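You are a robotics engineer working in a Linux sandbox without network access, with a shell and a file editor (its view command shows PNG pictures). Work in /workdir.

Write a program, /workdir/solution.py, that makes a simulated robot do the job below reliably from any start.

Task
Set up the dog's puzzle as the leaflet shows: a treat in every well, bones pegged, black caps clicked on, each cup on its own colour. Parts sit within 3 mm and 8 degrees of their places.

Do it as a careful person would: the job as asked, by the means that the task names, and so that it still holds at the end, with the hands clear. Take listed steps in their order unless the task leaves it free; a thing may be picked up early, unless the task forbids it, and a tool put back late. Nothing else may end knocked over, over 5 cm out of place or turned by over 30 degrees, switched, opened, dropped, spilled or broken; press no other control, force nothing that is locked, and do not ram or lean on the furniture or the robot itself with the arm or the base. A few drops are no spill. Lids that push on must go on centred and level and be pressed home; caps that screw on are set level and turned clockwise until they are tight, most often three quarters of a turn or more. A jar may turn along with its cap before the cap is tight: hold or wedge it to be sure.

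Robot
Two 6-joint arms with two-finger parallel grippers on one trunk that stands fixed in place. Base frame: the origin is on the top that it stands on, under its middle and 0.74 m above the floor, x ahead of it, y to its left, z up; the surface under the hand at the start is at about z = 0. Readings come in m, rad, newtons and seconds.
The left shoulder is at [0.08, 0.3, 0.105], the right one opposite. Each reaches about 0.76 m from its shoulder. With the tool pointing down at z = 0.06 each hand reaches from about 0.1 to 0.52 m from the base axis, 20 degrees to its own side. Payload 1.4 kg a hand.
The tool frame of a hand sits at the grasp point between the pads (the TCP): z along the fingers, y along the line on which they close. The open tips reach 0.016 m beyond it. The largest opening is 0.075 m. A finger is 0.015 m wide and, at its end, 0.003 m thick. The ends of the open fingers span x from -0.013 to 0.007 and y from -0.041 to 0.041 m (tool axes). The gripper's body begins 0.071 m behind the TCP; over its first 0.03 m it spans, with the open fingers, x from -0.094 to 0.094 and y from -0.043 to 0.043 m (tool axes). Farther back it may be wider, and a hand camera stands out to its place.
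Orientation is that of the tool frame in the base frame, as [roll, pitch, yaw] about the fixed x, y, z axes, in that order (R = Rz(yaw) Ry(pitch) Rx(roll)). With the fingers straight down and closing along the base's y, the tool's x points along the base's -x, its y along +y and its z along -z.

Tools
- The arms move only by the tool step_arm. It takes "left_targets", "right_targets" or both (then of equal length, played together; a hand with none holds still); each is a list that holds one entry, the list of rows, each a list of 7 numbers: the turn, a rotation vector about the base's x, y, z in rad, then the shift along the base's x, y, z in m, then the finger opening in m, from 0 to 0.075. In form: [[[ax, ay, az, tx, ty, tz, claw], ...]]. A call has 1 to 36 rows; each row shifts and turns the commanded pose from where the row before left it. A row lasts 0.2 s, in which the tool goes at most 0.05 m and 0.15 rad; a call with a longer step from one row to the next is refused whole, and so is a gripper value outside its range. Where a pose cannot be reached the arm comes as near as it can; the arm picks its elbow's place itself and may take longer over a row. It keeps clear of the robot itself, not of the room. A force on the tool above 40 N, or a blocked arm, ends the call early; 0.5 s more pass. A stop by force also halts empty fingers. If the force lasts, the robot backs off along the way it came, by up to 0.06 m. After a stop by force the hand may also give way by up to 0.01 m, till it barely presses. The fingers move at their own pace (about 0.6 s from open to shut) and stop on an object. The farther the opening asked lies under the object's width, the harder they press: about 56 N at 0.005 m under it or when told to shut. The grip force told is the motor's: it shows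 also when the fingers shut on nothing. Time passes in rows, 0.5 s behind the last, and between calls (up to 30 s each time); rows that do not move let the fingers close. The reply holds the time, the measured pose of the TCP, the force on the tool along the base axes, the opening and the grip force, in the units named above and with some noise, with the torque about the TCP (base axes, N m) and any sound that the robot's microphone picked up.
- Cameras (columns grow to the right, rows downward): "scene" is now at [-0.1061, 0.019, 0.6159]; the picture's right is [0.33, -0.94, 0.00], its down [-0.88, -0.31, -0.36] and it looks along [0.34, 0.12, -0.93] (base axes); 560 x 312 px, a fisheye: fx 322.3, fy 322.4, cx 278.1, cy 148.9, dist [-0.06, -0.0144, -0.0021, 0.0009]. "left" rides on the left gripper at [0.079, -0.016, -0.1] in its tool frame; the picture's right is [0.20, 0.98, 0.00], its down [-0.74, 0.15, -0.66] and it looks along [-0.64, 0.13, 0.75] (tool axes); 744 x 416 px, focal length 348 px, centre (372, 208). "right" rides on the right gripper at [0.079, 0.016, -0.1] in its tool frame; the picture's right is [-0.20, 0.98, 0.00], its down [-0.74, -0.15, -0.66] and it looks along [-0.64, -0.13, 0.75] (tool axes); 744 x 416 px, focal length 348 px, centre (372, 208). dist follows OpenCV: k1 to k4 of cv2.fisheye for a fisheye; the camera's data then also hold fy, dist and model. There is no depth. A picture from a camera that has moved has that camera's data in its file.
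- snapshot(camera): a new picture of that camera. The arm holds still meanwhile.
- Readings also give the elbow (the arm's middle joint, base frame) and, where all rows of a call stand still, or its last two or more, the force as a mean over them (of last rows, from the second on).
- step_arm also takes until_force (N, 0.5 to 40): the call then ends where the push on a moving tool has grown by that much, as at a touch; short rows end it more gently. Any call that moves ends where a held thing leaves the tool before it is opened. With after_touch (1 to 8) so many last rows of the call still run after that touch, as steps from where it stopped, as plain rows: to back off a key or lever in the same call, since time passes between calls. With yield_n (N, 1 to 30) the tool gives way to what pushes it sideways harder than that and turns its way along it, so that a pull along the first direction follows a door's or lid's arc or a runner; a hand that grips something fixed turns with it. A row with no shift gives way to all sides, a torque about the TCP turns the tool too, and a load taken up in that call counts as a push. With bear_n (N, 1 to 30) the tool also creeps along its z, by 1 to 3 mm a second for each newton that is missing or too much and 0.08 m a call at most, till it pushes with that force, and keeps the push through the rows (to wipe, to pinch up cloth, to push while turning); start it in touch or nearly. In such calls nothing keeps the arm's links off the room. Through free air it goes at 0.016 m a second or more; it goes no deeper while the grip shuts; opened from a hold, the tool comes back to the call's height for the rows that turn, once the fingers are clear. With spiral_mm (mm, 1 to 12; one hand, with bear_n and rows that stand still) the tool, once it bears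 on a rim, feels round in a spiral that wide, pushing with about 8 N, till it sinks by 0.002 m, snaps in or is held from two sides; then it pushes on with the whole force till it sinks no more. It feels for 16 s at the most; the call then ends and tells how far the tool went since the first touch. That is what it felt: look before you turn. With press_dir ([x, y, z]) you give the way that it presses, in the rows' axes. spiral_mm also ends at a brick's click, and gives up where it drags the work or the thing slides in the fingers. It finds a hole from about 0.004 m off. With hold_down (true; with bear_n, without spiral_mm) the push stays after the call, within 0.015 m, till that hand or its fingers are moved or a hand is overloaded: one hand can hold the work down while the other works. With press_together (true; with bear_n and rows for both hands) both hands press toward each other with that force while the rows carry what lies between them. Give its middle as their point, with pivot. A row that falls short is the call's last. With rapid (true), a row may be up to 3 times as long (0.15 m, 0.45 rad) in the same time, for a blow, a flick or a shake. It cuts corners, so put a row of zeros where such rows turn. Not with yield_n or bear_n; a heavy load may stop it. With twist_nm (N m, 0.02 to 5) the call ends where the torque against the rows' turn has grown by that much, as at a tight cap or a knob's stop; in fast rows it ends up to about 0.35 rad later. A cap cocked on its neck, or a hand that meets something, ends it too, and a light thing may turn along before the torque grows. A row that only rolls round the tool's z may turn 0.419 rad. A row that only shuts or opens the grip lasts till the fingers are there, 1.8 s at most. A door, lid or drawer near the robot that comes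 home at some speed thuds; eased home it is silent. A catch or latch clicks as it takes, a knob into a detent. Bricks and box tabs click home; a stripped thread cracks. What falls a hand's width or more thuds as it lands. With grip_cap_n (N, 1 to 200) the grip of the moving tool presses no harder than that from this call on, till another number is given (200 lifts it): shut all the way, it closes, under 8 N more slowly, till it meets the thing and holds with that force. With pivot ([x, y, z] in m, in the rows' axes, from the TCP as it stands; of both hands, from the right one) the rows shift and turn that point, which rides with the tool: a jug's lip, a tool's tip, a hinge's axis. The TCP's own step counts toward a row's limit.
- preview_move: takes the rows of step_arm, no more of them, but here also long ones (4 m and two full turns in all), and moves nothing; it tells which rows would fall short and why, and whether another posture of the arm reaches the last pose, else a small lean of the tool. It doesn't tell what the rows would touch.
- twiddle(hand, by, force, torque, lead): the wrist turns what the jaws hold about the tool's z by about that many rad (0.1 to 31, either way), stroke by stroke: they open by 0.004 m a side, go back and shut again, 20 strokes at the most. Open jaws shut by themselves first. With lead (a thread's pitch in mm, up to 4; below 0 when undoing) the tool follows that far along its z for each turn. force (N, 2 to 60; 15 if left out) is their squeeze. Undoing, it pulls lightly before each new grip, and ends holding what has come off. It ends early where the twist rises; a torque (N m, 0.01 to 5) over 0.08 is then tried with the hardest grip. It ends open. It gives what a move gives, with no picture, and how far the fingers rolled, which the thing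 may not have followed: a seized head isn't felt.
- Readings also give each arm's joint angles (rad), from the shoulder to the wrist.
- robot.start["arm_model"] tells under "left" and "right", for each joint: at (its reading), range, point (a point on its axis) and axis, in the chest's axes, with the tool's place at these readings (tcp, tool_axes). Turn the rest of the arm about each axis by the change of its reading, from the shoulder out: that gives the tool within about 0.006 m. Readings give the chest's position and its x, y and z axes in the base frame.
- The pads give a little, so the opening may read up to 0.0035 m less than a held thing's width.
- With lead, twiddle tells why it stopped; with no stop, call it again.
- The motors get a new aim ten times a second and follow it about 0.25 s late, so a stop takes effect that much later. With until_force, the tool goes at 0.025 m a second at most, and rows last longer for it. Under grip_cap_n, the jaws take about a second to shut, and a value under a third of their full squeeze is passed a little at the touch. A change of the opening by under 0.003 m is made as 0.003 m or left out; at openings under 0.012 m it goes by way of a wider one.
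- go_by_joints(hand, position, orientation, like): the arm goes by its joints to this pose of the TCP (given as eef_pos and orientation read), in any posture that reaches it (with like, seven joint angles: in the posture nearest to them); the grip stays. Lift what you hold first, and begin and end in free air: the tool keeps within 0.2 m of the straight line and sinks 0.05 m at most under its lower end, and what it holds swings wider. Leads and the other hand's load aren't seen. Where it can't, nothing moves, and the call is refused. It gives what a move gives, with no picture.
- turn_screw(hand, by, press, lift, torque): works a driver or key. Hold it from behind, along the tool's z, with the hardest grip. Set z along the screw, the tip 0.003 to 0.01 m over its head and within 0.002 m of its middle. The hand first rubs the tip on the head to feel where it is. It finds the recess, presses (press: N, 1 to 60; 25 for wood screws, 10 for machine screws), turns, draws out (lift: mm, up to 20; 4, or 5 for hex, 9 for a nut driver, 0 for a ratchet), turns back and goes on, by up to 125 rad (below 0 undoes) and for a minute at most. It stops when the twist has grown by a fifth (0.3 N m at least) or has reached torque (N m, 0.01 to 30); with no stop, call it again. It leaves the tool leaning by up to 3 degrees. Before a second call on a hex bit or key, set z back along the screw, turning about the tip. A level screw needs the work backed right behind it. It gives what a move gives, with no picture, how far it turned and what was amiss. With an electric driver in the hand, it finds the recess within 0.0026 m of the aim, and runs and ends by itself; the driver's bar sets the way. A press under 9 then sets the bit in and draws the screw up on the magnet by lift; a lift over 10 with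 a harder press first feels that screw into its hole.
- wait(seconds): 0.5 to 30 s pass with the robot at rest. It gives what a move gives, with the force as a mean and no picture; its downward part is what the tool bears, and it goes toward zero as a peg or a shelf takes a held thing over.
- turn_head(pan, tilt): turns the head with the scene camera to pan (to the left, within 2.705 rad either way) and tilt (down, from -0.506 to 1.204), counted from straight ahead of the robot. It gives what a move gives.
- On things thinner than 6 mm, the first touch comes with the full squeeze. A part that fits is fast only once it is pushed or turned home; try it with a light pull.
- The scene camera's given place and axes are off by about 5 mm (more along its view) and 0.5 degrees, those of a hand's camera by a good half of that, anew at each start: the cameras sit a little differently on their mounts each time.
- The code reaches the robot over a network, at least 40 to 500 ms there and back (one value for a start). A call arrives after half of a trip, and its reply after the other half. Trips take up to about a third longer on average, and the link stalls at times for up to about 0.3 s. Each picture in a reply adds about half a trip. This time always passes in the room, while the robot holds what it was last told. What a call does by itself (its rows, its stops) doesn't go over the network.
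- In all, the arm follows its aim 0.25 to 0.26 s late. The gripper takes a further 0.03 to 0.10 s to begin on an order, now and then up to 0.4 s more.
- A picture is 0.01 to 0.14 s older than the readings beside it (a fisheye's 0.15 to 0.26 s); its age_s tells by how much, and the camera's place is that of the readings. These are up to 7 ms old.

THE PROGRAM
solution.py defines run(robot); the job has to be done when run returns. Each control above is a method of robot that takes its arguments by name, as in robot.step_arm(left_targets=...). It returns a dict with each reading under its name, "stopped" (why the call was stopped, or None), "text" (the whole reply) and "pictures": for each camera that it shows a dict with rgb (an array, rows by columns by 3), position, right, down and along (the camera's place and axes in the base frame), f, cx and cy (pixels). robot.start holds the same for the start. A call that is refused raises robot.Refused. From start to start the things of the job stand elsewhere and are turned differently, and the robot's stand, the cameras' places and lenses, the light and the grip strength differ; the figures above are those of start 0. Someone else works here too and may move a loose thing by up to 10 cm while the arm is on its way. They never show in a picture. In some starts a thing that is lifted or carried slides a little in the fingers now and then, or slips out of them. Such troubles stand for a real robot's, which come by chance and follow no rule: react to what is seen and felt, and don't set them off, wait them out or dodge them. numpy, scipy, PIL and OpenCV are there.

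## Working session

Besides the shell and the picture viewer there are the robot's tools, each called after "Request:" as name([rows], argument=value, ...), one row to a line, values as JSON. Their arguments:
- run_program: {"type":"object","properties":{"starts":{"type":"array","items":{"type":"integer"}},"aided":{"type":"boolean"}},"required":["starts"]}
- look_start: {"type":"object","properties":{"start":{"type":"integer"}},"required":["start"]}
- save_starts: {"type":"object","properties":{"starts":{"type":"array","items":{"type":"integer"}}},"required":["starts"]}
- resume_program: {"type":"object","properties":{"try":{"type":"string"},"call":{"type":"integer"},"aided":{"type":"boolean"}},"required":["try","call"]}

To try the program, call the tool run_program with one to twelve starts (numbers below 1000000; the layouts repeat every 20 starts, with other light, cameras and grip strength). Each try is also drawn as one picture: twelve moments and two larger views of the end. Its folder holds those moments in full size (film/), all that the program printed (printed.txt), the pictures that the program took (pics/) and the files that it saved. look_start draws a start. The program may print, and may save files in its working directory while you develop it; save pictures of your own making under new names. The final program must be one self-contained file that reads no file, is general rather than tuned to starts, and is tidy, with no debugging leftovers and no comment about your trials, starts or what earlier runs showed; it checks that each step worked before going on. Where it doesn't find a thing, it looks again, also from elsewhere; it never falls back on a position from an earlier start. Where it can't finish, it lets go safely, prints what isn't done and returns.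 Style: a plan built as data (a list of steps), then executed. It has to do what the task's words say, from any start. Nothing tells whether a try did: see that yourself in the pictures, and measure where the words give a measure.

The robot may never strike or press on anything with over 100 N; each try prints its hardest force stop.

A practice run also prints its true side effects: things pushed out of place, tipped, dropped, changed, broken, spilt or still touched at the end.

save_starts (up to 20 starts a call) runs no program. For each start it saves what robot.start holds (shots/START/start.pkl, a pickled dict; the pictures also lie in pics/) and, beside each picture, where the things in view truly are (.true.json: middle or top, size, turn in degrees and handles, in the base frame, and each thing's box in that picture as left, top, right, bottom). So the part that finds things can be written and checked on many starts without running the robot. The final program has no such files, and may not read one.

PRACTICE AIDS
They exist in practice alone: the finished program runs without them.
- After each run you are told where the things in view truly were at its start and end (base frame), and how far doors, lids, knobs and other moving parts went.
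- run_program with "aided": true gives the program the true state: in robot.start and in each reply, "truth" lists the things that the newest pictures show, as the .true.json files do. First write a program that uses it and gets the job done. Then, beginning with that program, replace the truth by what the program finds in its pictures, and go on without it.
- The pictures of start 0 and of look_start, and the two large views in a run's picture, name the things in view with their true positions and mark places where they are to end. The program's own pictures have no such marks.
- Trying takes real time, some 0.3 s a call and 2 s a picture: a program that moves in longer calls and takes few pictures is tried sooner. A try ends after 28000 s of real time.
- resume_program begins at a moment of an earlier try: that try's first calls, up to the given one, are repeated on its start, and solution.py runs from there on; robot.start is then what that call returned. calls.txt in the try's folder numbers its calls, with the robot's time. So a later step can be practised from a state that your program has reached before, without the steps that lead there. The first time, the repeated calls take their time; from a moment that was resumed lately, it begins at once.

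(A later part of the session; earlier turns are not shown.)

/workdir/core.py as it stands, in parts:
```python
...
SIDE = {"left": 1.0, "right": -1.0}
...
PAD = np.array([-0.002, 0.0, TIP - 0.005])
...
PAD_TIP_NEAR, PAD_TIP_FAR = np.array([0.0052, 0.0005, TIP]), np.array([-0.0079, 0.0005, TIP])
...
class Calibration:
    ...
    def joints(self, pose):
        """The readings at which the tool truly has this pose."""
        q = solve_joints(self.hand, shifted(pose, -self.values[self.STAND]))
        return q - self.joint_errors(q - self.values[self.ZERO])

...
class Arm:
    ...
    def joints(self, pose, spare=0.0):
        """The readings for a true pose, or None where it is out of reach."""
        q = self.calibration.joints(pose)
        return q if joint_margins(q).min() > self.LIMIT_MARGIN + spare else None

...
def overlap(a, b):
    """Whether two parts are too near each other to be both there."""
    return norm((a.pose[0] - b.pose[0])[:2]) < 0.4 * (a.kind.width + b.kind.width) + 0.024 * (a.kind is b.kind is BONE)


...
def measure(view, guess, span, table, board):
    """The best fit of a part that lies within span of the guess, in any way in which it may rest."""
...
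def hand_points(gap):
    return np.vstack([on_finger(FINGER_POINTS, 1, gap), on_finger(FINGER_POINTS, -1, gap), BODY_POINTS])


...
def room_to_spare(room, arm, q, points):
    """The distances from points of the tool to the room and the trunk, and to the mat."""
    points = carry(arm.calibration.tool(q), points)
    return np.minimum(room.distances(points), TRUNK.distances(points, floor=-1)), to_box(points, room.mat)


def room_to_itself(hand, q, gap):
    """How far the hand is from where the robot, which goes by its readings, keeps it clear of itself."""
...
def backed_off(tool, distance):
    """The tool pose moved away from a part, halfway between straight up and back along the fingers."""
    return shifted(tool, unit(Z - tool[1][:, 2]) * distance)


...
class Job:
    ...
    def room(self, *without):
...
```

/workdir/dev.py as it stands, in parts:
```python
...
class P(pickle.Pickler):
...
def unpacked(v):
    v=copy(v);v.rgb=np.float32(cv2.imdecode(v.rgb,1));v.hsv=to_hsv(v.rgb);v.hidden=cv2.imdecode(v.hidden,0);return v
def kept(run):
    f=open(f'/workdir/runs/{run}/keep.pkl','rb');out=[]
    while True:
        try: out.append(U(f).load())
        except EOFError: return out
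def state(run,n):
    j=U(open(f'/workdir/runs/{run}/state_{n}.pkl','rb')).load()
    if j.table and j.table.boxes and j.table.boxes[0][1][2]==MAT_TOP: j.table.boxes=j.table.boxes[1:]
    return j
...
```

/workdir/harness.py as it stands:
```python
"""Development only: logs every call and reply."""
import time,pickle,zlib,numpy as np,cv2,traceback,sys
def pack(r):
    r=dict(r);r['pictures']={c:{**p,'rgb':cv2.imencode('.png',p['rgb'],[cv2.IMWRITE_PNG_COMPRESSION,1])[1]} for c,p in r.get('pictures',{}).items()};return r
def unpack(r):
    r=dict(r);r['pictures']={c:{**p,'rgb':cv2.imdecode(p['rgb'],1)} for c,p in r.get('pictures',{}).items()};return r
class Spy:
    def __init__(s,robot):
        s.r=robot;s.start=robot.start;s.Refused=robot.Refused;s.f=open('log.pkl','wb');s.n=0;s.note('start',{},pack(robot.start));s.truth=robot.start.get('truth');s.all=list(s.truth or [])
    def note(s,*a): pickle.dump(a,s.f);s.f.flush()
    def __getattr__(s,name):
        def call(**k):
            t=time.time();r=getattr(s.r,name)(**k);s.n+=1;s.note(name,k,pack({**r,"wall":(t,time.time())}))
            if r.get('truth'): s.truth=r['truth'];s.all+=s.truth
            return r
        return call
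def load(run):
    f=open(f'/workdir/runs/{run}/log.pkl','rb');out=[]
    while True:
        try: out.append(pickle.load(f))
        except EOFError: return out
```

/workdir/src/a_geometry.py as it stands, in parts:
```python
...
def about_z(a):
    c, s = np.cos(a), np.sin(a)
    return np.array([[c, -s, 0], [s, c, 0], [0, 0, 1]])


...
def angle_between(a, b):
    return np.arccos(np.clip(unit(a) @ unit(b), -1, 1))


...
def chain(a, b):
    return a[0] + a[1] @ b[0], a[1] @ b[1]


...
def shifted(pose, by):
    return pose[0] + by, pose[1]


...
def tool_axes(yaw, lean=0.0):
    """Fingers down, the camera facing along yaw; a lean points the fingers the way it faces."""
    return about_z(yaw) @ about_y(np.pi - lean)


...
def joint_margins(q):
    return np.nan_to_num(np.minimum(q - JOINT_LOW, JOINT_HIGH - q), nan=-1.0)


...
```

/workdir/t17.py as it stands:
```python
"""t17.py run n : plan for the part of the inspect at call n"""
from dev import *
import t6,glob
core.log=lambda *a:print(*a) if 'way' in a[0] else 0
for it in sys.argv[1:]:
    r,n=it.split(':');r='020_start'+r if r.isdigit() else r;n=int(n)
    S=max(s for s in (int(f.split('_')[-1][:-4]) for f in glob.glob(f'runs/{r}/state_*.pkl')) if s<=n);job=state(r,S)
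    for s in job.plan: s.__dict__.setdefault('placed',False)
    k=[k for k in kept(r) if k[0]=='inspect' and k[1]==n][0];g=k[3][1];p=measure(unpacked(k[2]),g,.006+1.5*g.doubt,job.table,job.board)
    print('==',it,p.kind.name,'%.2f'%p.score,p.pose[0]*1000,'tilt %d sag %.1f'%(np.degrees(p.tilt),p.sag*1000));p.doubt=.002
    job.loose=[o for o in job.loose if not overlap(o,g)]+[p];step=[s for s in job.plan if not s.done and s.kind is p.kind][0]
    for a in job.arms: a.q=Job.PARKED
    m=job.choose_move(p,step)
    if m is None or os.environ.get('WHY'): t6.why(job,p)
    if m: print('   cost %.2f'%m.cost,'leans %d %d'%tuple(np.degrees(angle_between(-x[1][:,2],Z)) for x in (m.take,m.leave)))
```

```bash
cd /workdir; cat src/bb_shapes.py; cat lg.sh; cat kv2.py kv3.py; ls runs | tail -30
```

```text
# ----------------------------------------------------------------------------------- the parts

class Shape:
    """A solid made of lofts (stacks of closed rings), with round marks on its faces."""
    VOXEL = 0.0005
    STRIDES = np.array([0.0015, 0.003, 0.005, 0.008, 0.012, 0.017, 0.023, 0.03])

    def __init__(self, colour, lofts, marks=(), glossy=False, spacing=0.0014):
        self.colour = colour
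        self.corners = np.vstack([loft.reshape(-1, 3) for loft in lofts])
        self.low, self.high = self.corners.min(0), self.corners.max(0)
        edges = [part for loft in lofts for part in self.loft_edges(loft, spacing)]
        for centre, radius, inner in marks:
            facing = np.tile(Z * np.sign(centre[2] - self.low[2] - 0.001), (24, 1))
            edges.append(np.hstack([circle(centre, radius, 24, inner, colour), facing, -facing]))
        self.edges = np.vstack(edges)
        self.mark = self.edges[:, 10] == COLOUR_INDEX[colour]
        self.rim = glossy & (self.edges[:, 16] == 1)
        self.crease = self.rim | (np.abs(dot(self.edges[:, 11:14], self.edges[:, 14:])) < 0.3)
        self.solid = np.zeros(self.voxel(self.high)[::-1] + 2, np.uint8)
        for loft, layer in product(lofts, range(len(self.solid))):
            z, heights = self.low[2] + (layer - 1) * self.VOXEL, loft[:, 0, 2]
            if heights[0] <= z <= heights[-1]:
                ring = np.array([np.interp(z, heights, v) for v in loft.reshape(len(loft), -1).T]).reshape(-1, 3)
                cv2.fillPoly(self.solid[layer], [np.int32(self.voxel(ring)[:, :2])], 1)
        self.solid = binary_erosion(self.solid, iterations=2)

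    def voxel(self, points):
        return np.round((points - self.low) / self.VOXEL).astype(int) + 1

    def loft_edges(self, loft, spacing):
        ahead = np.roll(loft, -1, 1)
        sides = unit(np.cross(ahead[:-1] - loft[:-1], loft[1:] - loft[:-1]))
        faces = np.concatenate([[0 * loft[0] - Z], sides, [0 * loft[0] + Z]])
        for edges in ((loft, ahead, faces[:-1], faces[1:]), (loft[:-1], loft[1:], np.roll(sides, 1, 1), sides)):
            starts, ends, a, b = (v.reshape(-1, 3) for v in edges)
            counts = np.diff(np.round(np.cumsum(norm(ends - starts)) / spacing), prepend=0).astype(int)
            i = np.repeat(np.arange(len(counts)), counts)
            parts = np.concatenate([(np.arange(n) + 0.5) / n for n in counts])[:, None]
            samples = edge(starts[i] + (ends - starts)[i] * parts, unit(ends - starts)[i], unit(a + b)[i], self.colour)
            yield np.hstack([samples, a[i], b[i]])

    def __call__(self, eye):
        """The outline as seen from an eye: silhouettes, sharp creases and marks."""
        rays = eye - self.edges[:, :3]
        a, b = dot(rays, self.edges[:, 11:14]) > 0, dot(rays, self.edges[:, 14:]) > 0
        chosen = np.where(self.mark, dot(unit(rays), self.edges[:, 11:14]) > 0.25, (a != b) | (a & self.crease))
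        samples = self.edges[chosen, :11]
        samples[(a & b & self.rim)[chosen], 9] = COLOUR_INDEX["any"]
        samples[(a & b)[chosen], 10] = COLOUR_INDEX[self.colour]
        cells = self.voxel(samples[:, None, :3] + unit(rays[chosen])[:, None] * self.STRIDES[:, None])
        x, y, z = np.moveaxis(np.clip(cells, 0, np.array(self.solid.shape[::-1]) - 1), -1, 0)
        return samples[~self.solid[z, y, x].any(1)]


def turned(*profile, facets=40):
    """The loft of a round solid from its (radius, height) profile in mm."""
    return np.array([r * level(np.arange(facets) * 2 * np.pi / facets) + Z * z for r, z in profile]) / 1000


def bone_plate(half_width=15.35, lobe=(10.0, 48.7, 12.0), tab=(42.4, 10.6), thickness=7.0):
    across, along, radius = lobe
    arc = np.linspace(-np.arccos((half_width - across) / radius), np.arccos(-across / radius), 22)
    quarter = [across, along, 0] + radius * level(arc)
    half = np.vstack([quarter, quarter[-2::-1] * [-1, 1, 1], [[-half_width, tab[1], 0], [-tab[0], tab[1], 0]]])
    ring = np.vstack([half, half[::-1] * [1, -1, 1]])
    return np.array([ring - Z * 12, ring + Z * (thickness - 12)]) / 1000


@dataclass(eq=False)
class Kind:
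    """A kind of part. Its frame sits in the middle of its height, with z up its axis."""
    name: str
    shape: Shape
    width: float            # across the place where it is gripped
    floor: float            # how far down its axis the fingertips go, gripping from above
    waist: tuple            # where on its axis it is gripped from below, and its width there
    squeeze: float          # N
    bulk: list              # drums that hold it (centre, radius, half height), the gripped one first
    round: bool = True
    reversible: bool = False

    @property
    def half(self):
        return self.shape.high[2]


TAB_HOLE = np.array([-0.032, 0.0, -0.005])
TREAT = Kind("treat", Shape("tan", [turned((9.8, -9), (11, -7.8), (11, 7.8), (9.8, 9))],
                            [(Z * z, 0.006, "marrow") for z in (-0.009, 0.009)]),
             0.022, -0.003, (-0.002, 0.022), 6.0, [(Z * 0, 0.011, 0.009)], reversible=True)
BONE = Kind("bone", Shape("ivory", [bone_plate(), turned((11.9, -5), (11.9, 12))],
                          [(Z * 0.012, 0.0053, "dark"), (TAB_HOLE, 0.0044, "dark")]),
            0.024, -0.002, (0.004, 0.024), 25.0,
            [(Z * 0.0035, 0.012, 0.0085), (TAB_HOLE - Z * 0.0035, 0.014, 0.0035)]
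            + [(Y * y - Z * 0.0085, 0.023 if abs(y) > 0.04 else 0.018, 0.0035) for y in (-0.047, -0.02, 0, 0.02, 0.047)],
            round=False)
CAP = Kind("cap", Shape("glossy black", [turned((10.7, -9), (11.5, -8.2), (11.5, 7), (10.9, 8.4), (9.5, 9))],
                        [(Z * -0.009, 0.0052, "dark")]),
           0.023, -0.005, (-0.002, 0.023), 40.0, [(Z * 0, 0.0115, 0.009)])
PEG = Kind("peg", Shape("glossy orange", [turned((3.2, -19), (3.8, -18.4), (3.8, -2), (6.8, -1.99), (8.9, 0.2), (8.9, 15.9),
                                          (8, 18.1), (5.8, 19))]),
           0.018, 0.003, (0.008, 0.018), 25.0, [(Z * 0.008, 0.009, 0.011), (Z * -0.011, 0.004, 0.008)])
CUPS = {colour: Kind(f"{colour} cup", Shape(colour, [turned((22, -21), (22, -10.2), (18.2, -2.5), (16.1, 19.5), (14.8, 21), facets=56)],
                                           glossy=True),
                     0.035, 0.003, (-0.0145, 0.044), 12.0, [(Z * 0.009, 0.018, 0.012), (Z * -0.012, 0.022, 0.009)])
        for colour in CUP_COLOURS}
KIT = {TREAT: 8, BONE: 2, CAP: 2, PEG: 2, **{cup: 1 for cup in CUPS.values()}}


@dataclass(eq=False)
class Part:
    kind: Kind
    pose: tuple
    score: float = 0.0
    doubt: float = 0.008    # how far off the pose may be
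    sag: float = 0.0        # how much lower it is in the eyes of the arm that last looked at it

    @property
    def tilt(self):
        return angle_between(self.pose[1][:, 2], Z)

    @property
    def firm(self):
        """Whether it is surely there, and not just a shadow or a knot in the wood."""
        return self.doubt < 0.006 or self.score > (0.85 if self.kind in (TREAT, CAP) else 0.5)

    def columns(self):
        """Upright columns (x, y, radius, top, firmness) that hold the part."""
        up, flat = abs(np.cos(self.tilt)), np.sin(self.tilt)
        return [[*centre[:2], min(radius + half * flat, np.hypot(radius, half)) + self.doubt / 2,
                 centre[2] + half * up + radius * flat, self.firm]
                for middle, radius, half in self.kind.bulk for centre in [carry(self.pose, middle)]]


def resting(kind, place, axes):
    """The pose of a part that has these axes and whose lowest point is at the place's height."""
    return place - Z * (kind.shape.corners @ axes[2]).min(), axes


def lying(kind, yaw):
    """The axes of a part on its side, with its top toward yaw."""
    return about_z(yaw) @ about_y(np.pi / 2 + 0.11 * (kind in CUPS.values()))


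#!/bin/bash
# lg.sh RUN [from [to]]
awk -v a=${2:-0} -v b=${3:-99999} '{n=$1;gsub(/[\[\]]/,"",n); if(n+0>=a && n+0<=b) print}' runs/$1/log.txt | grep -v "${X:-settle\|options\|calib\|direct\|  held\|  board\|resync\|  well}" | cut -c1-${W:-170}
"""kv2.py run:n[,run:n...] [tag]: sheet of chosen kept views, with and without dots"""
import kv
from kv import *
T=[];cache={}
for it in sys.argv[1].split(','):
    r,n=it.split(':');cache.setdefault(r,None);cache[r]=cache[r] or kept(r)
    for k in cache[r]:
        if k[1]==int(n) and k[0] in (sys.argv[2] if len(sys.argv)>2 else 'inspect'):
            for d in (False,True): kv.DOTS=d;T.append(tile(k))
sheet(T,6)
"""kv3.py run:n:tag,... full views"""
import kv
from kv import *
T=[]
for it in sys.argv[1].split(','):
    r,n,tag=it.split(':')
    T+=[tile(k,full=True) for k in kept('020_start'+r if r.isdigit() else r) if k[1]==int(n) and k[0]==tag][:1]
sheet(T,2)
018_start18
018_start19
018_start2
018_start6
018_start7
018_start9
019_start1
019_start10
019_start11
019_start13
019_start14
019_start15
019_start18
019_start19
019_start3
019_start5
019_start6
019_start9
020_start1
020_start10
020_start11
020_start13
020_start14
020_start15
020_start18
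020_start19
020_start3
020_start5
020_start6
020_start9
```

```bash
cd /workdir; time python3 t17.py 1:325 2>&1 | cut -c1-220 | head -40; python3 t17.py 14:119 14:183 2>&1 | cut -c1-220 | head -70
```

```text
== 1:325 cap 0.64 [ 141.6 -288.3    9.1] tilt 179 sag -1.0
  way inf after 0 []
  way inf after 3 []
    left 3 0.4 lean 40 camside 1  f:floor 2.5 b:trunk -16.2 self -17 | b:trunk -15.9 self -22 | b:trunk -5.3 self -17 | b:trunk -10.6 self -21 |
    right 35 0.0 lean 0 camside -1  f:floor 5.9 b:trunk -22.2 self -40 | b:trunk -25.2 self -32 | b:trunk -18.8 self -29 | b:trunk -18.7 self -29 |
    right 34 0.0 lean 10 camside -1  f:floor 5.0 b:trunk -36.0 self -29 | b:trunk -27.9 self -30 | b:trunk -8.5 self -25 | b:trunk -9.0 self -26 |
    right 0 0.1 lean 9 camside 1  f:floor 4.9 b:trunk -37.0 self -37 | b:trunk -32.3 self -35 | b:trunk -37.4 self -33 | b:trunk -35.9 self -34 |
    right 33 0.2 lean 20 camside -1  f:floor 4.3 b:trunk -12.3 self -10 | b:trunk -4.3 self -8 | self -5 | self -5 |
    right 1 0.3 lean 19 camside 1  f:floor 3.9 b:trunk -13.2 self -12 | b:trunk -9.8 self -16 | b:trunk -17.0 self -16 | b:trunk -23.0 self -20 |
== 14:119 treat 0.90 [114.1 217.6  11.1] tilt 89 sag 0.2
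  way inf after 2 []
  way inf after 55 []
    left 37 0.0 lean 0 camside 1  f:trunk -4.4 b:trunk -23.1 self -42 | f:trunk -0.2 b:trunk -25.5 self -32 | f:trunk 1.9 b:trunk -14.3 self -27 | f:trunk 2.1 b:trunk -14.2 self -27 |
    left 36 0.0 lean 0 camside 1  f:trunk -5.3 b:trunk -22.9 self -43 | f:trunk -1.2 b:trunk -25.5 self -32 | f:trunk 0.9 b:trunk -19.7 self -29 | f:trunk 1.0 b:trunk -19.6 self -29 |
    left 25 0.1 lean 9 camside -1  f:mat 1.3 self -3 | self -6 | self -6 | self -9 |
    left 24 0.1 lean 19 camside -1  f:mat -0.5 self 8 | self 4 | self 7 | self 1 |
    left 26 0.1 lean 0 camside 1  f:mat 3.1 b:trunk 3.6 self -18 | b:trunk 4.1 self -14 | b:trunk 5.1 self -18 | b:trunk 5.2 self -18 |
    right 38 0.2 lean 30 camside 1  f:trunk -4.9 b:trunk -0.3 self -7 | f:trunk -0.2 b:trunk 5.1 self -4 | f:trunk 2.6 self -1 | f:trunk 1.9 self -2 |
    right 39 0.2 lean 30 camside 1  f:trunk -2.7 b:trunk 2.9 self -6 | f:trunk 1.1 self -3 | f:trunk 3.6 self 1 | f:trunk 2.9 self 2 |
    right 26 0.6 lean 15 camside 1  f:mat 0.4 self 9 | self 10 | self 13 | self 12 |
    right 27 0.6 lean 18 camside 1  f:floor -0.2 b:trunk 4.0 self -1 | f:trunk 4.1 self 1 | self 4 | self 7 |
    right 28 0.7 lean 25 camside 1  f:trunk -2.7 b:trunk -1.0 self -5 | f:trunk -0.3 self -3 | f:trunk 2.5 self 2 | self 1 |
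    left 39 0.0 lean 0 camside -1  f:trunk -4.4 b:trunk -23.1 self -42 | f:trunk -0.2 b:trunk -25.5 self -32 | f:trunk 1.9 b:trunk -14.3 self -27 | f:trunk 2.1 b:trunk -14.2 self -27 |
    left 38 0.0 lean 0 camside -1  f:trunk -5.3 b:trunk -22.9 self -43 | f:trunk -1.2 b:trunk -25.5 self -32 | f:trunk 0.9 b:trunk -19.7 self -29 | f:trunk 1.0 b:trunk -19.6 self -29 |
    left 7 0.1 lean 9 camside -1  f:mat 2.8 self -6 | self -9 | self -8 | self -11 |
    left 6 0.1 lean 19 camside -1  f:mat 2.8 self 4 | self 1 | self 4 | self -2 |
    left 8 0.1 lean 0 camside 1  f:trunk 5.6 b:trunk -1.5 self -24 | b:trunk -0.9 self -18 | b:trunk -0.2 self -24 | b:trunk -0.0 self -23 |
    right 36 0.2 lean 30 camside 1  f:trunk -4.9 b:trunk -0.3 self -7 | f:trunk -0.2 b:trunk 5.1 self -4 | f:trunk 2.6 self -1 | f:trunk 1.9 self -2 |
    right 37 0.2 lean 30 camside 1  f:trunk -2.7 b:trunk 2.9 self -6 | f:trunk 1.1 self -3 | f:trunk 3.6 self 1 | f:trunk 2.9 self 2 |
    right 8 0.6 lean 15 camside 1  f:floor 0.9 self 2 | self 3 | self 7 | self 6 |
    right 9 0.6 lean 18 camside 1  f:floor -0.2 b:trunk 2.7 self -3 | f:trunk 2.5 self -1 | f:trunk 5.1 self 3 | self 6 |
    right 10 0.7 lean 25 camside 1  f:trunk -4.6 b:trunk -1.1 self -7 | f:trunk -2.4 self -5 | f:trunk 0.9 self -0 | self 1 |
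== 14:183 treat 0.93 [114.4 217.4  11.1] tilt 89 sag 0.2
  way inf after 3 []
  way inf after 55 []
    left 37 0.0 lean 0 camside 1  f:trunk -4.4 b:trunk -22.5 self -42 | f:trunk 0.1 b:trunk -24.8 self -32 | f:trunk 2.2 b:trunk -13.9 self -27 | f:trunk 2.4 b:trunk -13.8 self -27 |
    left 36 0.0 lean 0 camside 1  f:trunk -5.0 b:trunk -22.3 self -43 | f:trunk -0.9 b:trunk -24.8 self -32 | f:trunk 1.2 b:trunk -19.2 self -28 | f:trunk 1.3 b:trunk -19.1 self -28 |
    left 25 0.1 lean 9 camside -1  f:mat 1.3 self -2 | self -6 | self -5 | self -8 |
    left 24 0.1 lean 19 camside -1  f:mat -0.5 self 8 | self 5 | self 8 | self 1 |
    left 26 0.1 lean 0 camside 1  f:mat 3.0 b:trunk 4.3 self -18 | b:trunk 4.8 self -14 | b:trunk 5.8 self -17 | b:trunk 5.9 self -17 |
    right 38 0.2 lean 30 camside 1  f:trunk -4.8 b:trunk -0.0 self -7 | f:trunk 0.1 b:trunk 5.4 self -4 | f:trunk 2.8 self -1 | f:trunk 2.1 self -2 |
    right 39 0.2 lean 30 camside 1  f:trunk -2.5 b:trunk 3.2 self -5 | f:trunk 1.4 self -3 | f:trunk 3.8 self 1 | f:trunk 3.1 self 2 |
    right 26 0.6 lean 15 camside 1  f:mat 0.2 self 10 | self 11 | self 13 | self 13 |
    right 27 0.6 lean 18 camside 1  f:floor -0.2 b:trunk 4.3 self -1 | f:trunk 4.5 self 1 | self 5 | self 8 |
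    right 28 0.7 lean 25 camside 1  f:trunk -2.7 b:trunk -1.0 self -5 | f:trunk 0.1 self -2 | f:trunk 2.8 self 2 | self 2 |
    left 39 0.0 lean 0 camside -1  f:trunk -4.4 b:trunk -22.5 self -42 | f:trunk 0.1 b:trunk -24.8 self -32 | f:trunk 2.2 b:trunk -13.9 self -27 | f:trunk 2.4 b:trunk -13.8 self -27 |
    left 38 0.0 lean 0 camside -1  f:trunk -5.0 b:trunk -22.3 self -43 | f:trunk -0.9 b:trunk -24.8 self -32 | f:trunk 1.2 b:trunk -19.2 self -28 | f:trunk 1.3 b:trunk -19.1 self -28 |
    left 7 0.1 lean 9 camside -1  f:mat 2.7 self -5 | self -8 | self -8 | self -11 |
    left 6 0.1 lean 19 camside -1  f:mat 2.7 self 5 | self 2 | self 4 | self -2 |
    left 8 0.1 lean 0 camside 1  f:floor 6.0 b:trunk -0.9 self -23 | b:trunk -0.3 self -17 | b:trunk 0.5 self -23 | b:trunk 0.6 self -23 |
    right 36 0.2 lean 30 camside 1  f:trunk -4.8 b:trunk -0.0 self -7 | f:trunk 0.1 b:trunk 5.4 self -4 | f:trunk 2.8 self -1 | f:trunk 2.1 self -2 |
    right 37 0.2 lean 30 camside 1  f:trunk -2.5 b:trunk 3.2 self -5 | f:trunk 1.4 self -3 | f:trunk 3.8 self 1 | f:trunk 3.1 self 2 |
    right 8 0.6 lean 15 camside 1  f:floor 0.9 self 2 | self 4 | self 7 | self 7 |
    right 9 0.6 lean 18 camside 1  f:floor -0.2 b:trunk 3.0 self -3 | f:trunk 2.8 self -1 | f:trunk 5.4 self 3 | self 6 |
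    right 26 0.7 lean 15 camside -1  f:trunk -12.1 b:trunk 4.5 self -14 | f:trunk -3.3 self -5 | f:trunk 5.9 self 4 | f:trunk 4.9 self 1 |
real	0m1.983s
user	0m2.061s
sys	0m0.111s
```

```bash
cd /workdir; python3 kv3.py 1:325:inspect,14:119:inspect,14:183:inspect,15:379:inspect; ./lg.sh 020_start14 100 200 | cut -c1-150 | head -90
```

```text
[100]     truth-found [5.  2.1 1.2] tilt 0
[100]   seen treat 1.12 [193.  405.9  16.8] tilt 0 moved [-7.9  0.5 -1.2]
[100]   way -0.33 after 1 [('l', 18, [208, -86])]
[100]   take left grasp 18 cost -0.33 q [-0.7 -0.4  2.3  1.   1.4 -0.7]
[104]   grip gap 20.4 in hand [-2.3 -1.2 14.4] 7.2
[106]     truth-found [3.1 2.3 2. ] tilt 0
[108]     truth-found [-6.1  6.   1.4] tilt 0
[108]   miss 5.4
[116]     truth-found [-3.9  6.2 -0.1] tilt 0
[117] == treat 6 cpu 21
[117]   way inf after 14 []
[117]   way inf after 0 []
[119]     truth-found [-0.1  4.4  0.1] tilt 90
[119]   seen treat 0.90 [114.1 217.6  10.9] tilt 89 moved [-3.6 -4.4  1.9]
[119]   way inf after 7 []
[119]   way inf after 56 []
[119] !! treat 6: no arm can move the treat
[123] == treat 6 cpu 29
[123]   way 0.03 after 1 [('l', 17, [207, -18])]
[125]     truth-found [5.4 3.1 0.8] tilt 90
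[125]   seen treat 0.96 [232.6 427.9  10.2] tilt 89 moved [-2.5 18.6 -7.8]
[125]   way 3.43 after 6 [('l', 22, [207, -18])]
[125]   way 3.43 after 2 [('l', 22, [207, -18])]
[127]     truth-found [6.6 3.8 1.2] tilt 90
[127]   seen treat 0.83 [231.4 427.2   9.8] tilt 92 moved [-1.2 -0.7 -0.5]
[127]   way 3.39 after 6 [('l', 23, [207, -18])]
[127]   way 3.39 after 2 [('l', 23, [207, -18])]
[127]   take left grasp 23 cost 3.39 q [-1.1  0.5  1.7  1.5  1.2  0.5]
[132]   grip gap 19.8 in hand [ 4.   0.6 14. ] 8.4
[134]     truth-found [5.9 3.4 2.5] tilt 90
[137] !! treat 6: the board is not where it was seen
[139]     truth-found [-6.4  6.4 -0.5] tilt 22
[150] == treat 6 cpu 39
[153]     truth-found [ -4.4 -63.1   0.2] tilt 0
[153]   way -0.24 after 1 [('l', 19, [207, -18])]
[155]     truth-found [-3.8  6.1  0.3] tilt 0
[155]   seen treat 1.14 [ 198.8 -177.1   17.7] tilt 0 moved [-2.1 -0.5 -0.3]
[155]   way -0.24 after 1 [('l', 19, [207, -18])]
[155]   take left grasp 19 cost -0.24 q [1.3 0.6 1.2 0.9 1.5 0. ]
[158]   grip gap 20.3 in hand [-1.1 -0.3 16.8] 7.4
[160]     truth-found [-4.3  7.8  0.5] tilt 0
[162]     truth-found [-4.8  5.5  0.3] tilt 1
[162]   miss 3.6
[168]     truth-found [-3.1  3.6  0.1] tilt 0
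[169] == treat 7 cpu 41
[169]   way 0.11 after 1 [('l', 18, [207, 49])]
[171]     truth-found [-151.5   25.1    1.5] tilt 0
[171]   seen treat 0.11 [458.5  25.9  25.5] tilt 43 moved [ 22.8 -10.2   7.5]
[171] !! treat 7: the treat is not where it was seen
[175] == treat 7 cpu 46
[175]   way 0.01 after 1 [('l', 17, [207, 49])]
[177]     truth-found [ 3.4 -1.1  6.5] tilt 0
[177]   seen treat 1.03 [429.6 399.1  11.5] tilt 0 moved [-10.2   1.8  -6.5]
[177]   way inf after 10 []
[177]   way inf after 0 []
[177]   way inf after 10 []
[177]   way inf after 0 []
[177]   way inf after 10 []
[177]   way inf after 0 []
[177] !! treat 7: no arm can move the treat
[180] == treat 7 cpu 53
[180]   way inf after 14 []
[180]   way inf after 0 []
[183]     truth-found [-0.4  4.6  0.2] tilt 90
[183]   seen treat 0.93 [114.4 217.4  10.8] tilt 89 moved [-3.3 -2.6  1.8]
[183]   way inf after 8 []
[183]   way inf after 56 []
[183] !! treat 7: no arm can move the treat
[187] == treat 7 cpu 61
[187]   way inf after 10 []
[187]   way inf after 0 []
[189]     truth-found [ 3.4 -1.6  7.1] tilt 0
[189]   seen treat 1.05 [429.6 399.6  10.9] tilt 1 moved [-0.   0.4 -0.6]
[189]   way inf after 10 []
[189]   way inf after 0 []
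[189]   way inf after 10 []
[189]   way inf after 0 []
[189]   way inf after 10 []
[189]   way inf after 0 []
[189] !! treat 7: no arm can move the treat
[192] == treat 7 cpu 70
[192]   way inf after 14 []
[192]   way inf after 0 []
[195]     truth-found [-0.2  4.8  0.1] tilt 90
[195]   seen treat 0.92 [114.2 217.2  10.9] tilt 89 moved [-3.5 -2.8  1.9]
[195]   way inf after 8 []
[195]   way inf after 58 []
[195] !! treat 7: no arm can move the treat
[199] == treat 7 cpu 78
[199]   way inf after 10 []
```

View /workdir/v/b.png

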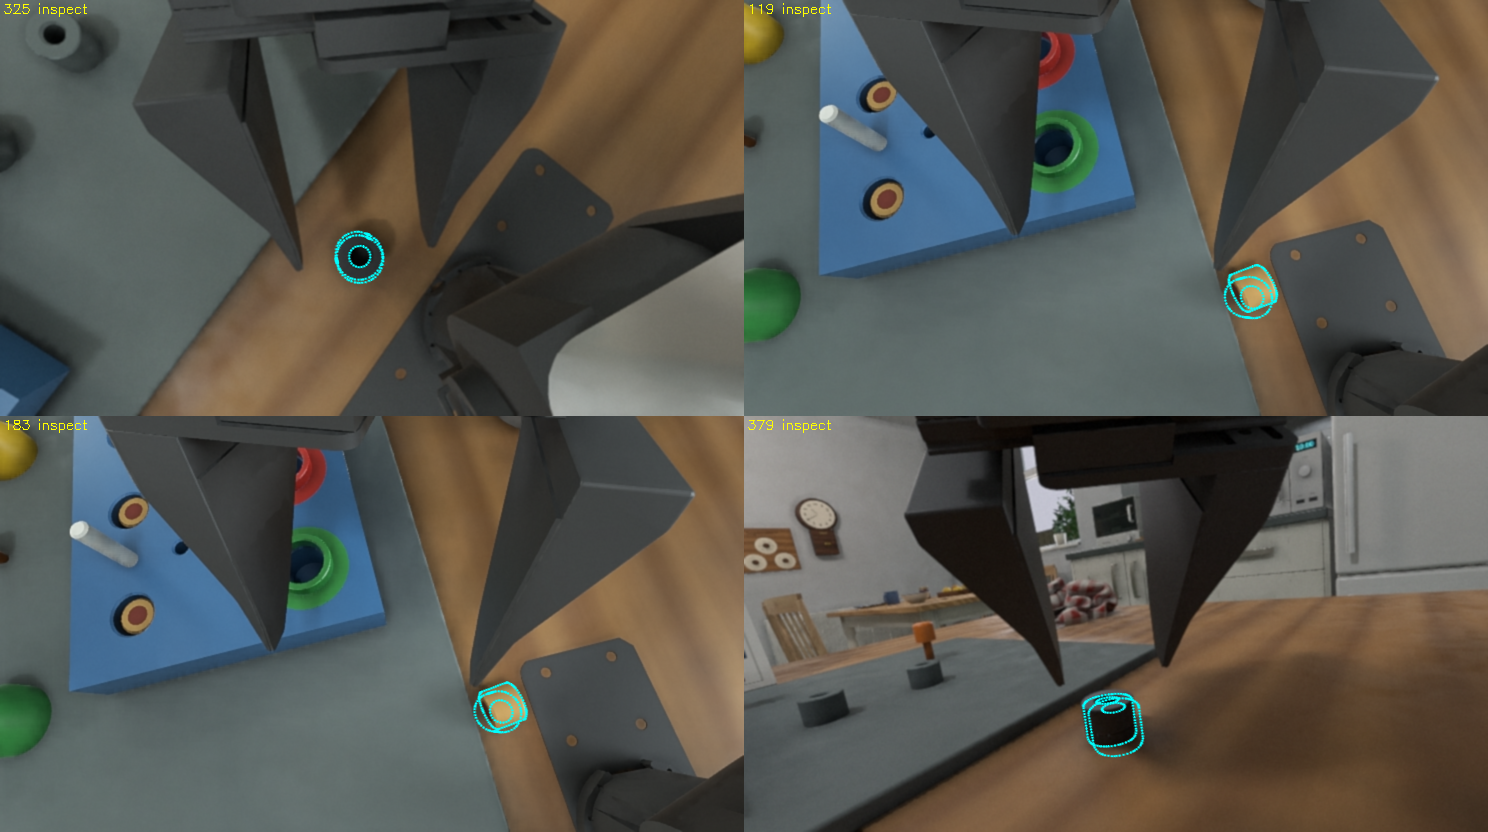

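```bash
cd /workdir; cat selfm.py | head -60; echo ------; cat x_probe.py | head -50; ls runs | head -80 | tr '\n' ' '; grep -l "out of reach" runs/0{18,19,20}*/log.txt
```

```text
from dev import *
P={k:v/1000 for k,v in {'rx': 91.1, 'rf': -1.2, 'ry': 61.4, 'rz': 59.5, 'c0': 74.0, 'c1': 90.6, 'cy': 11.5, 'cz0': 105.3, 'cz1': 133.4, 'b0': 88.0, 'b1': -35.3, 'cs': 18.1, 'px': 60.1, 'phx': 42.6, 'phy': 111.4, 'ph': 63.6, 'pm': -3.2, 'colr': 33.1, 'colh': 105.4, 'ur': 34.3, 'uo': 19.1, 'ul': 6.7, 'fr': 56.1, 'fh': 55.8, 'fm': -0.0, 'mr': 30.1, 'mx0': 15.8, 'mx1': -192.3, 'shr': 47.8, 'shx': -7.2, 'shz': 24.5, 'fing': -1.4}.items()}
src=open('pr2.py').read();exec(src[src.index('def body_points'):src.index('P0=')]);exec(src[src.index('def parts'):src.index('def res')])
def show(h,q,gap):
    pose,j,d=links(h,q);F=np.vstack([on_finger(FINGER_POINTS,s,gap) for s in(1,-1)]);b=body_points(P);D=parts(P,h,pose,j,d,F,b);A=np.vstack([F,b])
    print(' '.join('%s %.0f'%(k,v.min()*1000) for k,v in D.items()));k=min(D,key=lambda k:D[k].min());print('   ',k,A[D[k].argmin()]*1000,carry(pose,A[D[k].argmin()])*1000)
if __name__=='__main__':
    from harness import load
    L=load('017_start17')
    for n in (85,133,146,185):
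        r=L[n][2];q=np.delete(r['right_joint angles'],2);show('right',q,.034)
        print(np.array(L[n][1]['right_targets'][0])[:7,:6]*1000, np.array(L[n-1][2]['right_eef_pos'])*1000,np.array(r['right_eef_pos'])*1000)
------
import sys;sys.path.insert(0,'/workdir')
import dev
from dev import *
def clear(hand,q,gap):
    pose,j,_=links(hand,q);own=carry(pose,hand_points(gap))
    return min(TRUNK.distances(own,floor=-1).min(),(to_segment(own,j[1],j[2])-.047).min())
def main(job,N=45):
    job.attempt();rng=np.random.default_rng(int(abs(job.robot.start['left_eef_pos'][2])*1e6)+int(job.board[0][1]*1e6+1e6));out=[]
    while len(out)<N:
        arm=job.arms[rng.integers(2)];h=arm.hand
        c=[arm_base('left'),arm_base('right'),np.zeros(3)][rng.choice(3,p=[.42,.42,.16])]
        p=c*[1,1,0]+level(rng.uniform(-1.9,1.9))*rng.uniform(.06,.2)+Z*rng.uniform(.005,.04)
        R=turn(level(rng.uniform(0,6.3))*rng.uniform(0,.7))@tool_axes(rng.uniform(0,6.3))
        q=solve_joints(h,(p,R));gap=arm.opening
        if joint_margins(q).min()<.06 or not -.03<clear(h,q,gap)<-.002: continue
        best=None
        for d in unit(rng.normal(size=(12,3))+Z*.7):
            Q=np.array([solve_joints(h,(p+d*s,R)) for s in np.linspace(.066,0,23)])
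            if joint_margins(Q).min()>.05 and clear(h,Q[0],gap)>.028 and d[2]>-.1: best=Q;break
        if best is None: continue
        t=tucked(arm,np.clip(-Q[0][0],-1.3,2),.35,.23,.7)
        path=np.vstack([np.linspace(arm.aim,t,7)[1:],np.linspace(t,Q[0],8)[1:-1],Q])
        if min(clear(h,x,gap) for x in path[:12])<.025: continue
        P=[forward(h,x) for x in [arm.aim,*path]];rows=[[*map(float,np.roll(difference(b,a),3)),gap] for a,b in zip(P,P[1:])]
        try: r=job.robot.preview_move(**{h+'_targets':[rows]})
        except job.robot.Refused as e: print(e);out.append(None);continue
        out.append((h,gap,path,r['text']))
    pickle.dump(out,open('probe.pkl','wb'))
def run(robot): dev.run(robot,main=main)
002_start1 003_start0 004_start0 005_start0 005_start9 006_start13 006_start14 006_start15 006_start6 007_start14 008_start1 008_start5 009_start0 010_start1 010_start7 011_start0 012_start0 013_start0 014_start0 015_start0 016_start0 016_start2 016_start3 016_start4 017_start1 017_start10 017_start14 017_start17 017_start3 017_start4 017_start5 017_start8 018_start0 018_start11 018_start12 018_start13 018_start15 018_start16 018_start18 018_start19 018_start2 018_start6 018_start7 018_start9 019_start1 019_start10 019_start11 019_start13 019_start14 019_start15 019_start18 019_start19 019_start3 019_start5 019_start6 019_start9 020_start1 020_start10 020_start11 020_start13 020_start14 020_start15 020_start18 020_start19 020_start3 020_start5 020_start6 020_start9 
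```

```bash
cd /workdir; cat > t18.py <<'E'
"""t18.py run:n ... : margins of the roomiest grasps, on a fine grid"""
from dev import *
import glob
def load(it):
    r,n=it.split(':');r='020_start'+r if r.isdigit() else r;n=int(n)
    S=max(s for s in (int(f.split('_')[-1][:-4]) for f in glob.glob(f'runs/{r}/state_*.pkl')) if s<=n);job=state(r,S)
    for s in job.plan: s.__dict__.setdefault('placed',False)
    k=[k for k in kept(r) if k[0]=='inspect' and k[1]==n][0];g=k[3][1];p=measure(unpacked(k[2]),g,.006+1.5*g.doubt,job.table,job.board);p.doubt=.002
    job.loose=[o for o in job.loose if not overlap(o,g)]+[p];step=[s for s in job.plan if not s.done and s.kind is p.kind][0]
    for a in job.arms: a.q=Job.PARKED
    return job,p,step
if __name__=='__main__':
  for it in sys.argv[1:]:
    job,p,step=load(it);room=job.room(p);kind=p.kind;out=[];print('==',it,p.pose[0]*1000,p.pose[1][:,2])
    for a in job.arms:
      for pitch in np.radians(np.arange(-180,180,5)):
        axes=tool_axes(0,pitch);drop=max(axes[2]@(PAD-c) for c in (PAD_TIP_NEAR,PAD_TIP_FAR));h,w=(kind.floor+drop,kind.width) if abs(pitch)<1.7 else kind.waist
        for spin in np.radians(np.arange(0,360,5)):
            tool=chain(p.pose,chain((np.zeros(3),about_z(spin)),(Z*h-axes@PAD,axes)))
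            lean=angle_between(-tool[1][:,2],Z)
            if lean>1.1: continue
            M=[];P=hand_points(w+.012);f=P[:,2]>-.03
            for pose in (tool,backed_off(tool,.02),backed_off(tool,.04),shifted(tool,Z*.04)):
                q=a.joints(pose)
                if q is None or joint_margins(q).min()<.09: break
                s,m=room_to_spare(room,a,q,P);M.append([s[f].min(),m[f].min(),np.minimum(s,m)[~f].min(),room_to_itself(a.hand,q,w+.012)])
            else:
                M=np.array(M)*1000;m=M.min(0)
                if m[0]>0 and m[1]>-6: out.append((min(m[2]-4,m[3]-8),a.hand,np.degrees(pitch),np.degrees(spin),np.degrees(lean),np.degrees(np.arcsin(tool[1][2,1])),m,M[:,3]))
    out.sort(key=lambda o:-o[0])
    for h in SIDE:
        for o in [o for o in out if o[1]==h][:8]: print('%.1f %s pitch %.0f spin %.0f lean %.0f ytilt %.0f'%o[:6],*o[6:])
E
time python3 t18.py 1:325 14:119 14:177 5:174 18:184
```

```text
== 1:325 [ 141.6 -288.3    9.1] [-0. -0. -1.]
-8.3 left pitch -135 spin 350 lean 45 ytilt -0 [ 2.2 11.6 -4.3  2.2] [ 2.2 11.5 25.1 13.6]
-11.1 left pitch -135 spin 345 lean 45 ytilt -0 [ 2.2 11.5 -4.3 -3.1] [-3.1  6.3 20.3  9.2]
-11.6 left pitch -130 spin 350 lean 50 ytilt -0 [ 2.1 10.3 -7.6 11.8] [11.8 21.6 33.  21.8]
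-12.4 left pitch -130 spin 340 lean 50 ytilt -0 [ 2.  10.4 -8.4  1.4] [ 1.4 11.4 25.4 12.9]
-16.1 left pitch -135 spin 340 lean 45 ytilt -0 [ 2.1 11.6 -6.9 -8.1] [-8.1  1.3 15.6  5.3]
-16.4 left pitch -130 spin 330 lean 50 ytilt -0 [  1.9  11.3 -12.4  -8.2] [-8.2  1.5 15.9  5.3]
-16.7 left pitch -130 spin 345 lean 50 ytilt -0 [  2.   10.2 -12.7   6.5] [ 6.5 16.5 30.2 17.3]
-17.6 left pitch -130 spin 335 lean 50 ytilt -0 [  1.9  10.7 -13.6  -3.5] [-3.5  6.3 20.6  8.9]
-1.3 right pitch 145 spin 270 lean 35 ytilt -0 [3.4 4.1 2.7 7.2] [16.  14.8 15.7  7.2]
-1.3 right pitch 145 spin 265 lean 35 ytilt -0 [3.4 4.  2.7 8.3] [19.1 17.2 17.2  8.3]
-1.4 right pitch 145 spin 260 lean 35 ytilt -0 [3.4 4.  2.6 9. ] [22.1 19.5 18.2  9. ]
-1.5 right pitch 145 spin 255 lean 35 ytilt -0 [3.4 3.9 2.5 9.7] [24.9 21.5 18.9  9.7]
-1.6 right pitch 145 spin 250 lean 35 ytilt -0 [3.4 4.  2.4 9.8] [20.8 22.6 19.6  9.8]
-2.0 right pitch 145 spin 275 lean 35 ytilt -0 [3.4 4.4 2.8 6. ] [12.2 12.  13.8  6. ]
-2.2 right pitch 150 spin 235 lean 30 ytilt -0 [3.6 7.5 1.8 6.2] [ 6.2  9.  12.4  9.2]
-4.0 right pitch 150 spin 270 lean 30 ytilt -0 [3.6 6.6 1.8 4. ] [11.6  9.9 11.2  4. ]
== 14:119 [114.1 217.6  11.1] [1.  0.1 0. ]
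-0.5 left pitch 60 spin 355 lean 30 ytilt -5 [ 2.1 -1.   7.   7.5] [ 7.7 12.8 15.3  7.5]
-0.8 left pitch 60 spin 0 lean 30 ytilt 0 [ 3.8 -0.3 12.2  7.2] [ 7.3 12.4 17.5  7.2]
-1.1 left pitch 55 spin 0 lean 35 ytilt 0 [ 3.6 -0.5  4.2  6.9] [ 7.  12.9 18.8  6.9]
-1.1 left pitch 65 spin 5 lean 25 ytilt 5 [ 2.4 -0.5 15.3  6.9] [ 7.  10.6 15.6  6.9]
-1.2 left pitch 60 spin 5 lean 30 ytilt 5 [ 2.1 -1.   9.7  6.8] [ 6.9 12.  17.2  6.8]
-1.6 left pitch 65 spin 10 lean 26 ytilt 10 [ 0.7 -1.5 10.9  6.4] [ 6.5 10.9 15.3  6.4]
-1.7 left pitch 60 spin 10 lean 31 ytilt 10 [ 0.4 -2.9  4.3  6.3] [ 6.4 11.7 16.9  6.3]
-1.9 left pitch 70 spin 10 lean 22 ytilt 10 [ 1.  -0.5 13.   6.1] [ 6.5  6.8 13.   6.1]
2.6 right pitch 80 spin 15 lean 18 ytilt 15 [ 0.1 -0.3 10.  10.6] [10.6 12.5 16.3 12.9]
2.6 right pitch 85 spin 15 lean 16 ytilt 15 [ 0.5 -0.  17.8 10.6] [10.6 11.6 14.6 12.7]
1.2 right pitch 90 spin 15 lean 15 ytilt 15 [ 0.9  0.4 17.2  9.2] [ 9.2 10.3 12.8 12.5]
0.7 right pitch 90 spin 10 lean 10 ytilt 10 [ 2.6  0.4 15.7  8.7] [ 8.7  9.7 11.7 11.5]
-1.4 right pitch 95 spin 15 lean 16 ytilt 15 [ 0.3  0.9 13.2  6.6] [ 6.6  8.  10.9 12.3]
-2.3 right pitch 95 spin 10 lean 11 ytilt 10 [ 2.   0.9 11.5  5.7] [5.7 7.5 9.9 9.8]
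-10.5 right pitch 100 spin 10 lean 14 ytilt 10 [ 0.7  6.9  3.3 -2.5] [-2.5  0.1  2.6  1.8]
-11.8 right pitch -75 spin 190 lean 18 ytilt -10 [ 0.6  2.7  6.9 -3.8] [-3.8 -2.   5.5  1.6]
== 14:177 [429.6 399.1   9.2] [ 0. -0.  1.]
40.6 left pitch 0 spin 355 lean 1 ytilt -0 [  6.   -2.9  44.6 115.6] [133.7 125.1 115.6 115.7]
39.5 left pitch -5 spin 0 lean 6 ytilt 0 [ 6.1 -2.9 43.5 94. ] [116.9 106.2  94.   95. ]
39.5 left pitch -5 spin 5 lean 6 ytilt 0 [ 6.  -3.  43.5 92.9] [116.2 105.4  92.9  93.9]
39.1 left pitch -5 spin 355 lean 6 ytilt -0 [ 6.  -2.9 43.1 96.8] [119.1 108.6  96.8  97.7]
38.4 left pitch 0 spin 0 lean 1 ytilt 0 [  6.1  -2.9  42.4 113.6] [131.9 123.2 113.6 113.6]
38.3 left pitch -5 spin 350 lean 6 ytilt -0 [  6.   -2.9  42.3 101.1] [122.6 112.5 101.1 102. ]
38.0 left pitch 0 spin 350 lean 1 ytilt -0 [  6.   -2.9  42.  119.1] [136.7 128.3 119.1 119.2]
37.8 left pitch -5 spin 10 lean 6 ytilt 0 [ 6.  -3.  41.8 93.5] [117.  106.1  93.5  94.6]
== 5:174 [515.7 217.4  11. ] [1. 0. 0.]
-7.4 left pitch 115 spin 355 lean 26 ytilt -5 [  1.6  -0.6  -3.4 193.3] [208.4 200.8 193.3 194. ]
-8.2 left pitch 120 spin 355 lean 30 ytilt -5 [  1.2  -0.5  -4.2 204.4] [219.3 211.7 204.4 207.4]
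-9.7 left pitch 115 spin 0 lean 25 ytilt 0 [  3.3   0.7  -5.7 192.5] [207.9 200.2 192.5 192.6]
-10.0 left pitch 110 spin 350 lean 22 ytilt -10 [  0.3  -0.6  -6.  177.7] [194.6 186.6 178.4 177.7]
-10.6 left pitch 105 spin 350 lean 18 ytilt -10 [  0.8  -0.6  -6.6 154.4] [175.7 166.6 156.8 154.4]
-10.9 left pitch 120 spin 0 lean 30 ytilt 0 [  3.    0.1  -6.9 204.4] [217.4 211.7 204.4 206.7]
-11.3 left pitch 120 spin 5 lean 30 ytilt 5 [  1.2   1.6  -7.3 204. ] [213.8 211.4 204.  205.7]
-11.4 left pitch 100 spin 350 lean 14 ytilt -10 [  1.3  -0.6  -7.4 125.2] [150.1 139.2 127.7 125.2]
== 18:184 [507.5 322.4  11.1] [ 1. -0. -0.]
0.1 left pitch 115 spin 350 lean 26 ytilt -10 [  0.2  -5.7   4.1 173. ] [188.6 180.8 173.  174.6]
-2.4 left pitch 115 spin 355 lean 25 ytilt -5 [  0.3  -5.7   1.6 175.2] [190.6 182.9 175.2 176.8]
-8.4 left pitch 110 spin 0 lean 19 ytilt 0 [  0.7  -5.   -4.4 162.7] [179.8 171.6 163.1 162.7]
-18.7 left pitch 105 spin 0 lean 14 ytilt 0 [  3.4  -4.5 -14.7 141. ] [162.5 153.1 142.9 141. ]
-23.8 left pitch 100 spin 355 lean 10 ytilt -5 [  3.3  -5.7 -19.8 109.8] [136.1 124.4 111.9 109.8]
-28.7 left pitch 100 spin 0 lean 9 ytilt 0 [  5.1  -3.9 -24.7 112.2] [138.7 127.1 114.5 112.2]
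-30.6 left pitch 100 spin 5 lean 10 ytilt 5 [  3.3  -5.7 -26.6 113.5] [140.  128.4 115.8 113.5]
real	0m19.255s
user	0m19.356s
sys	0m0.096s
```

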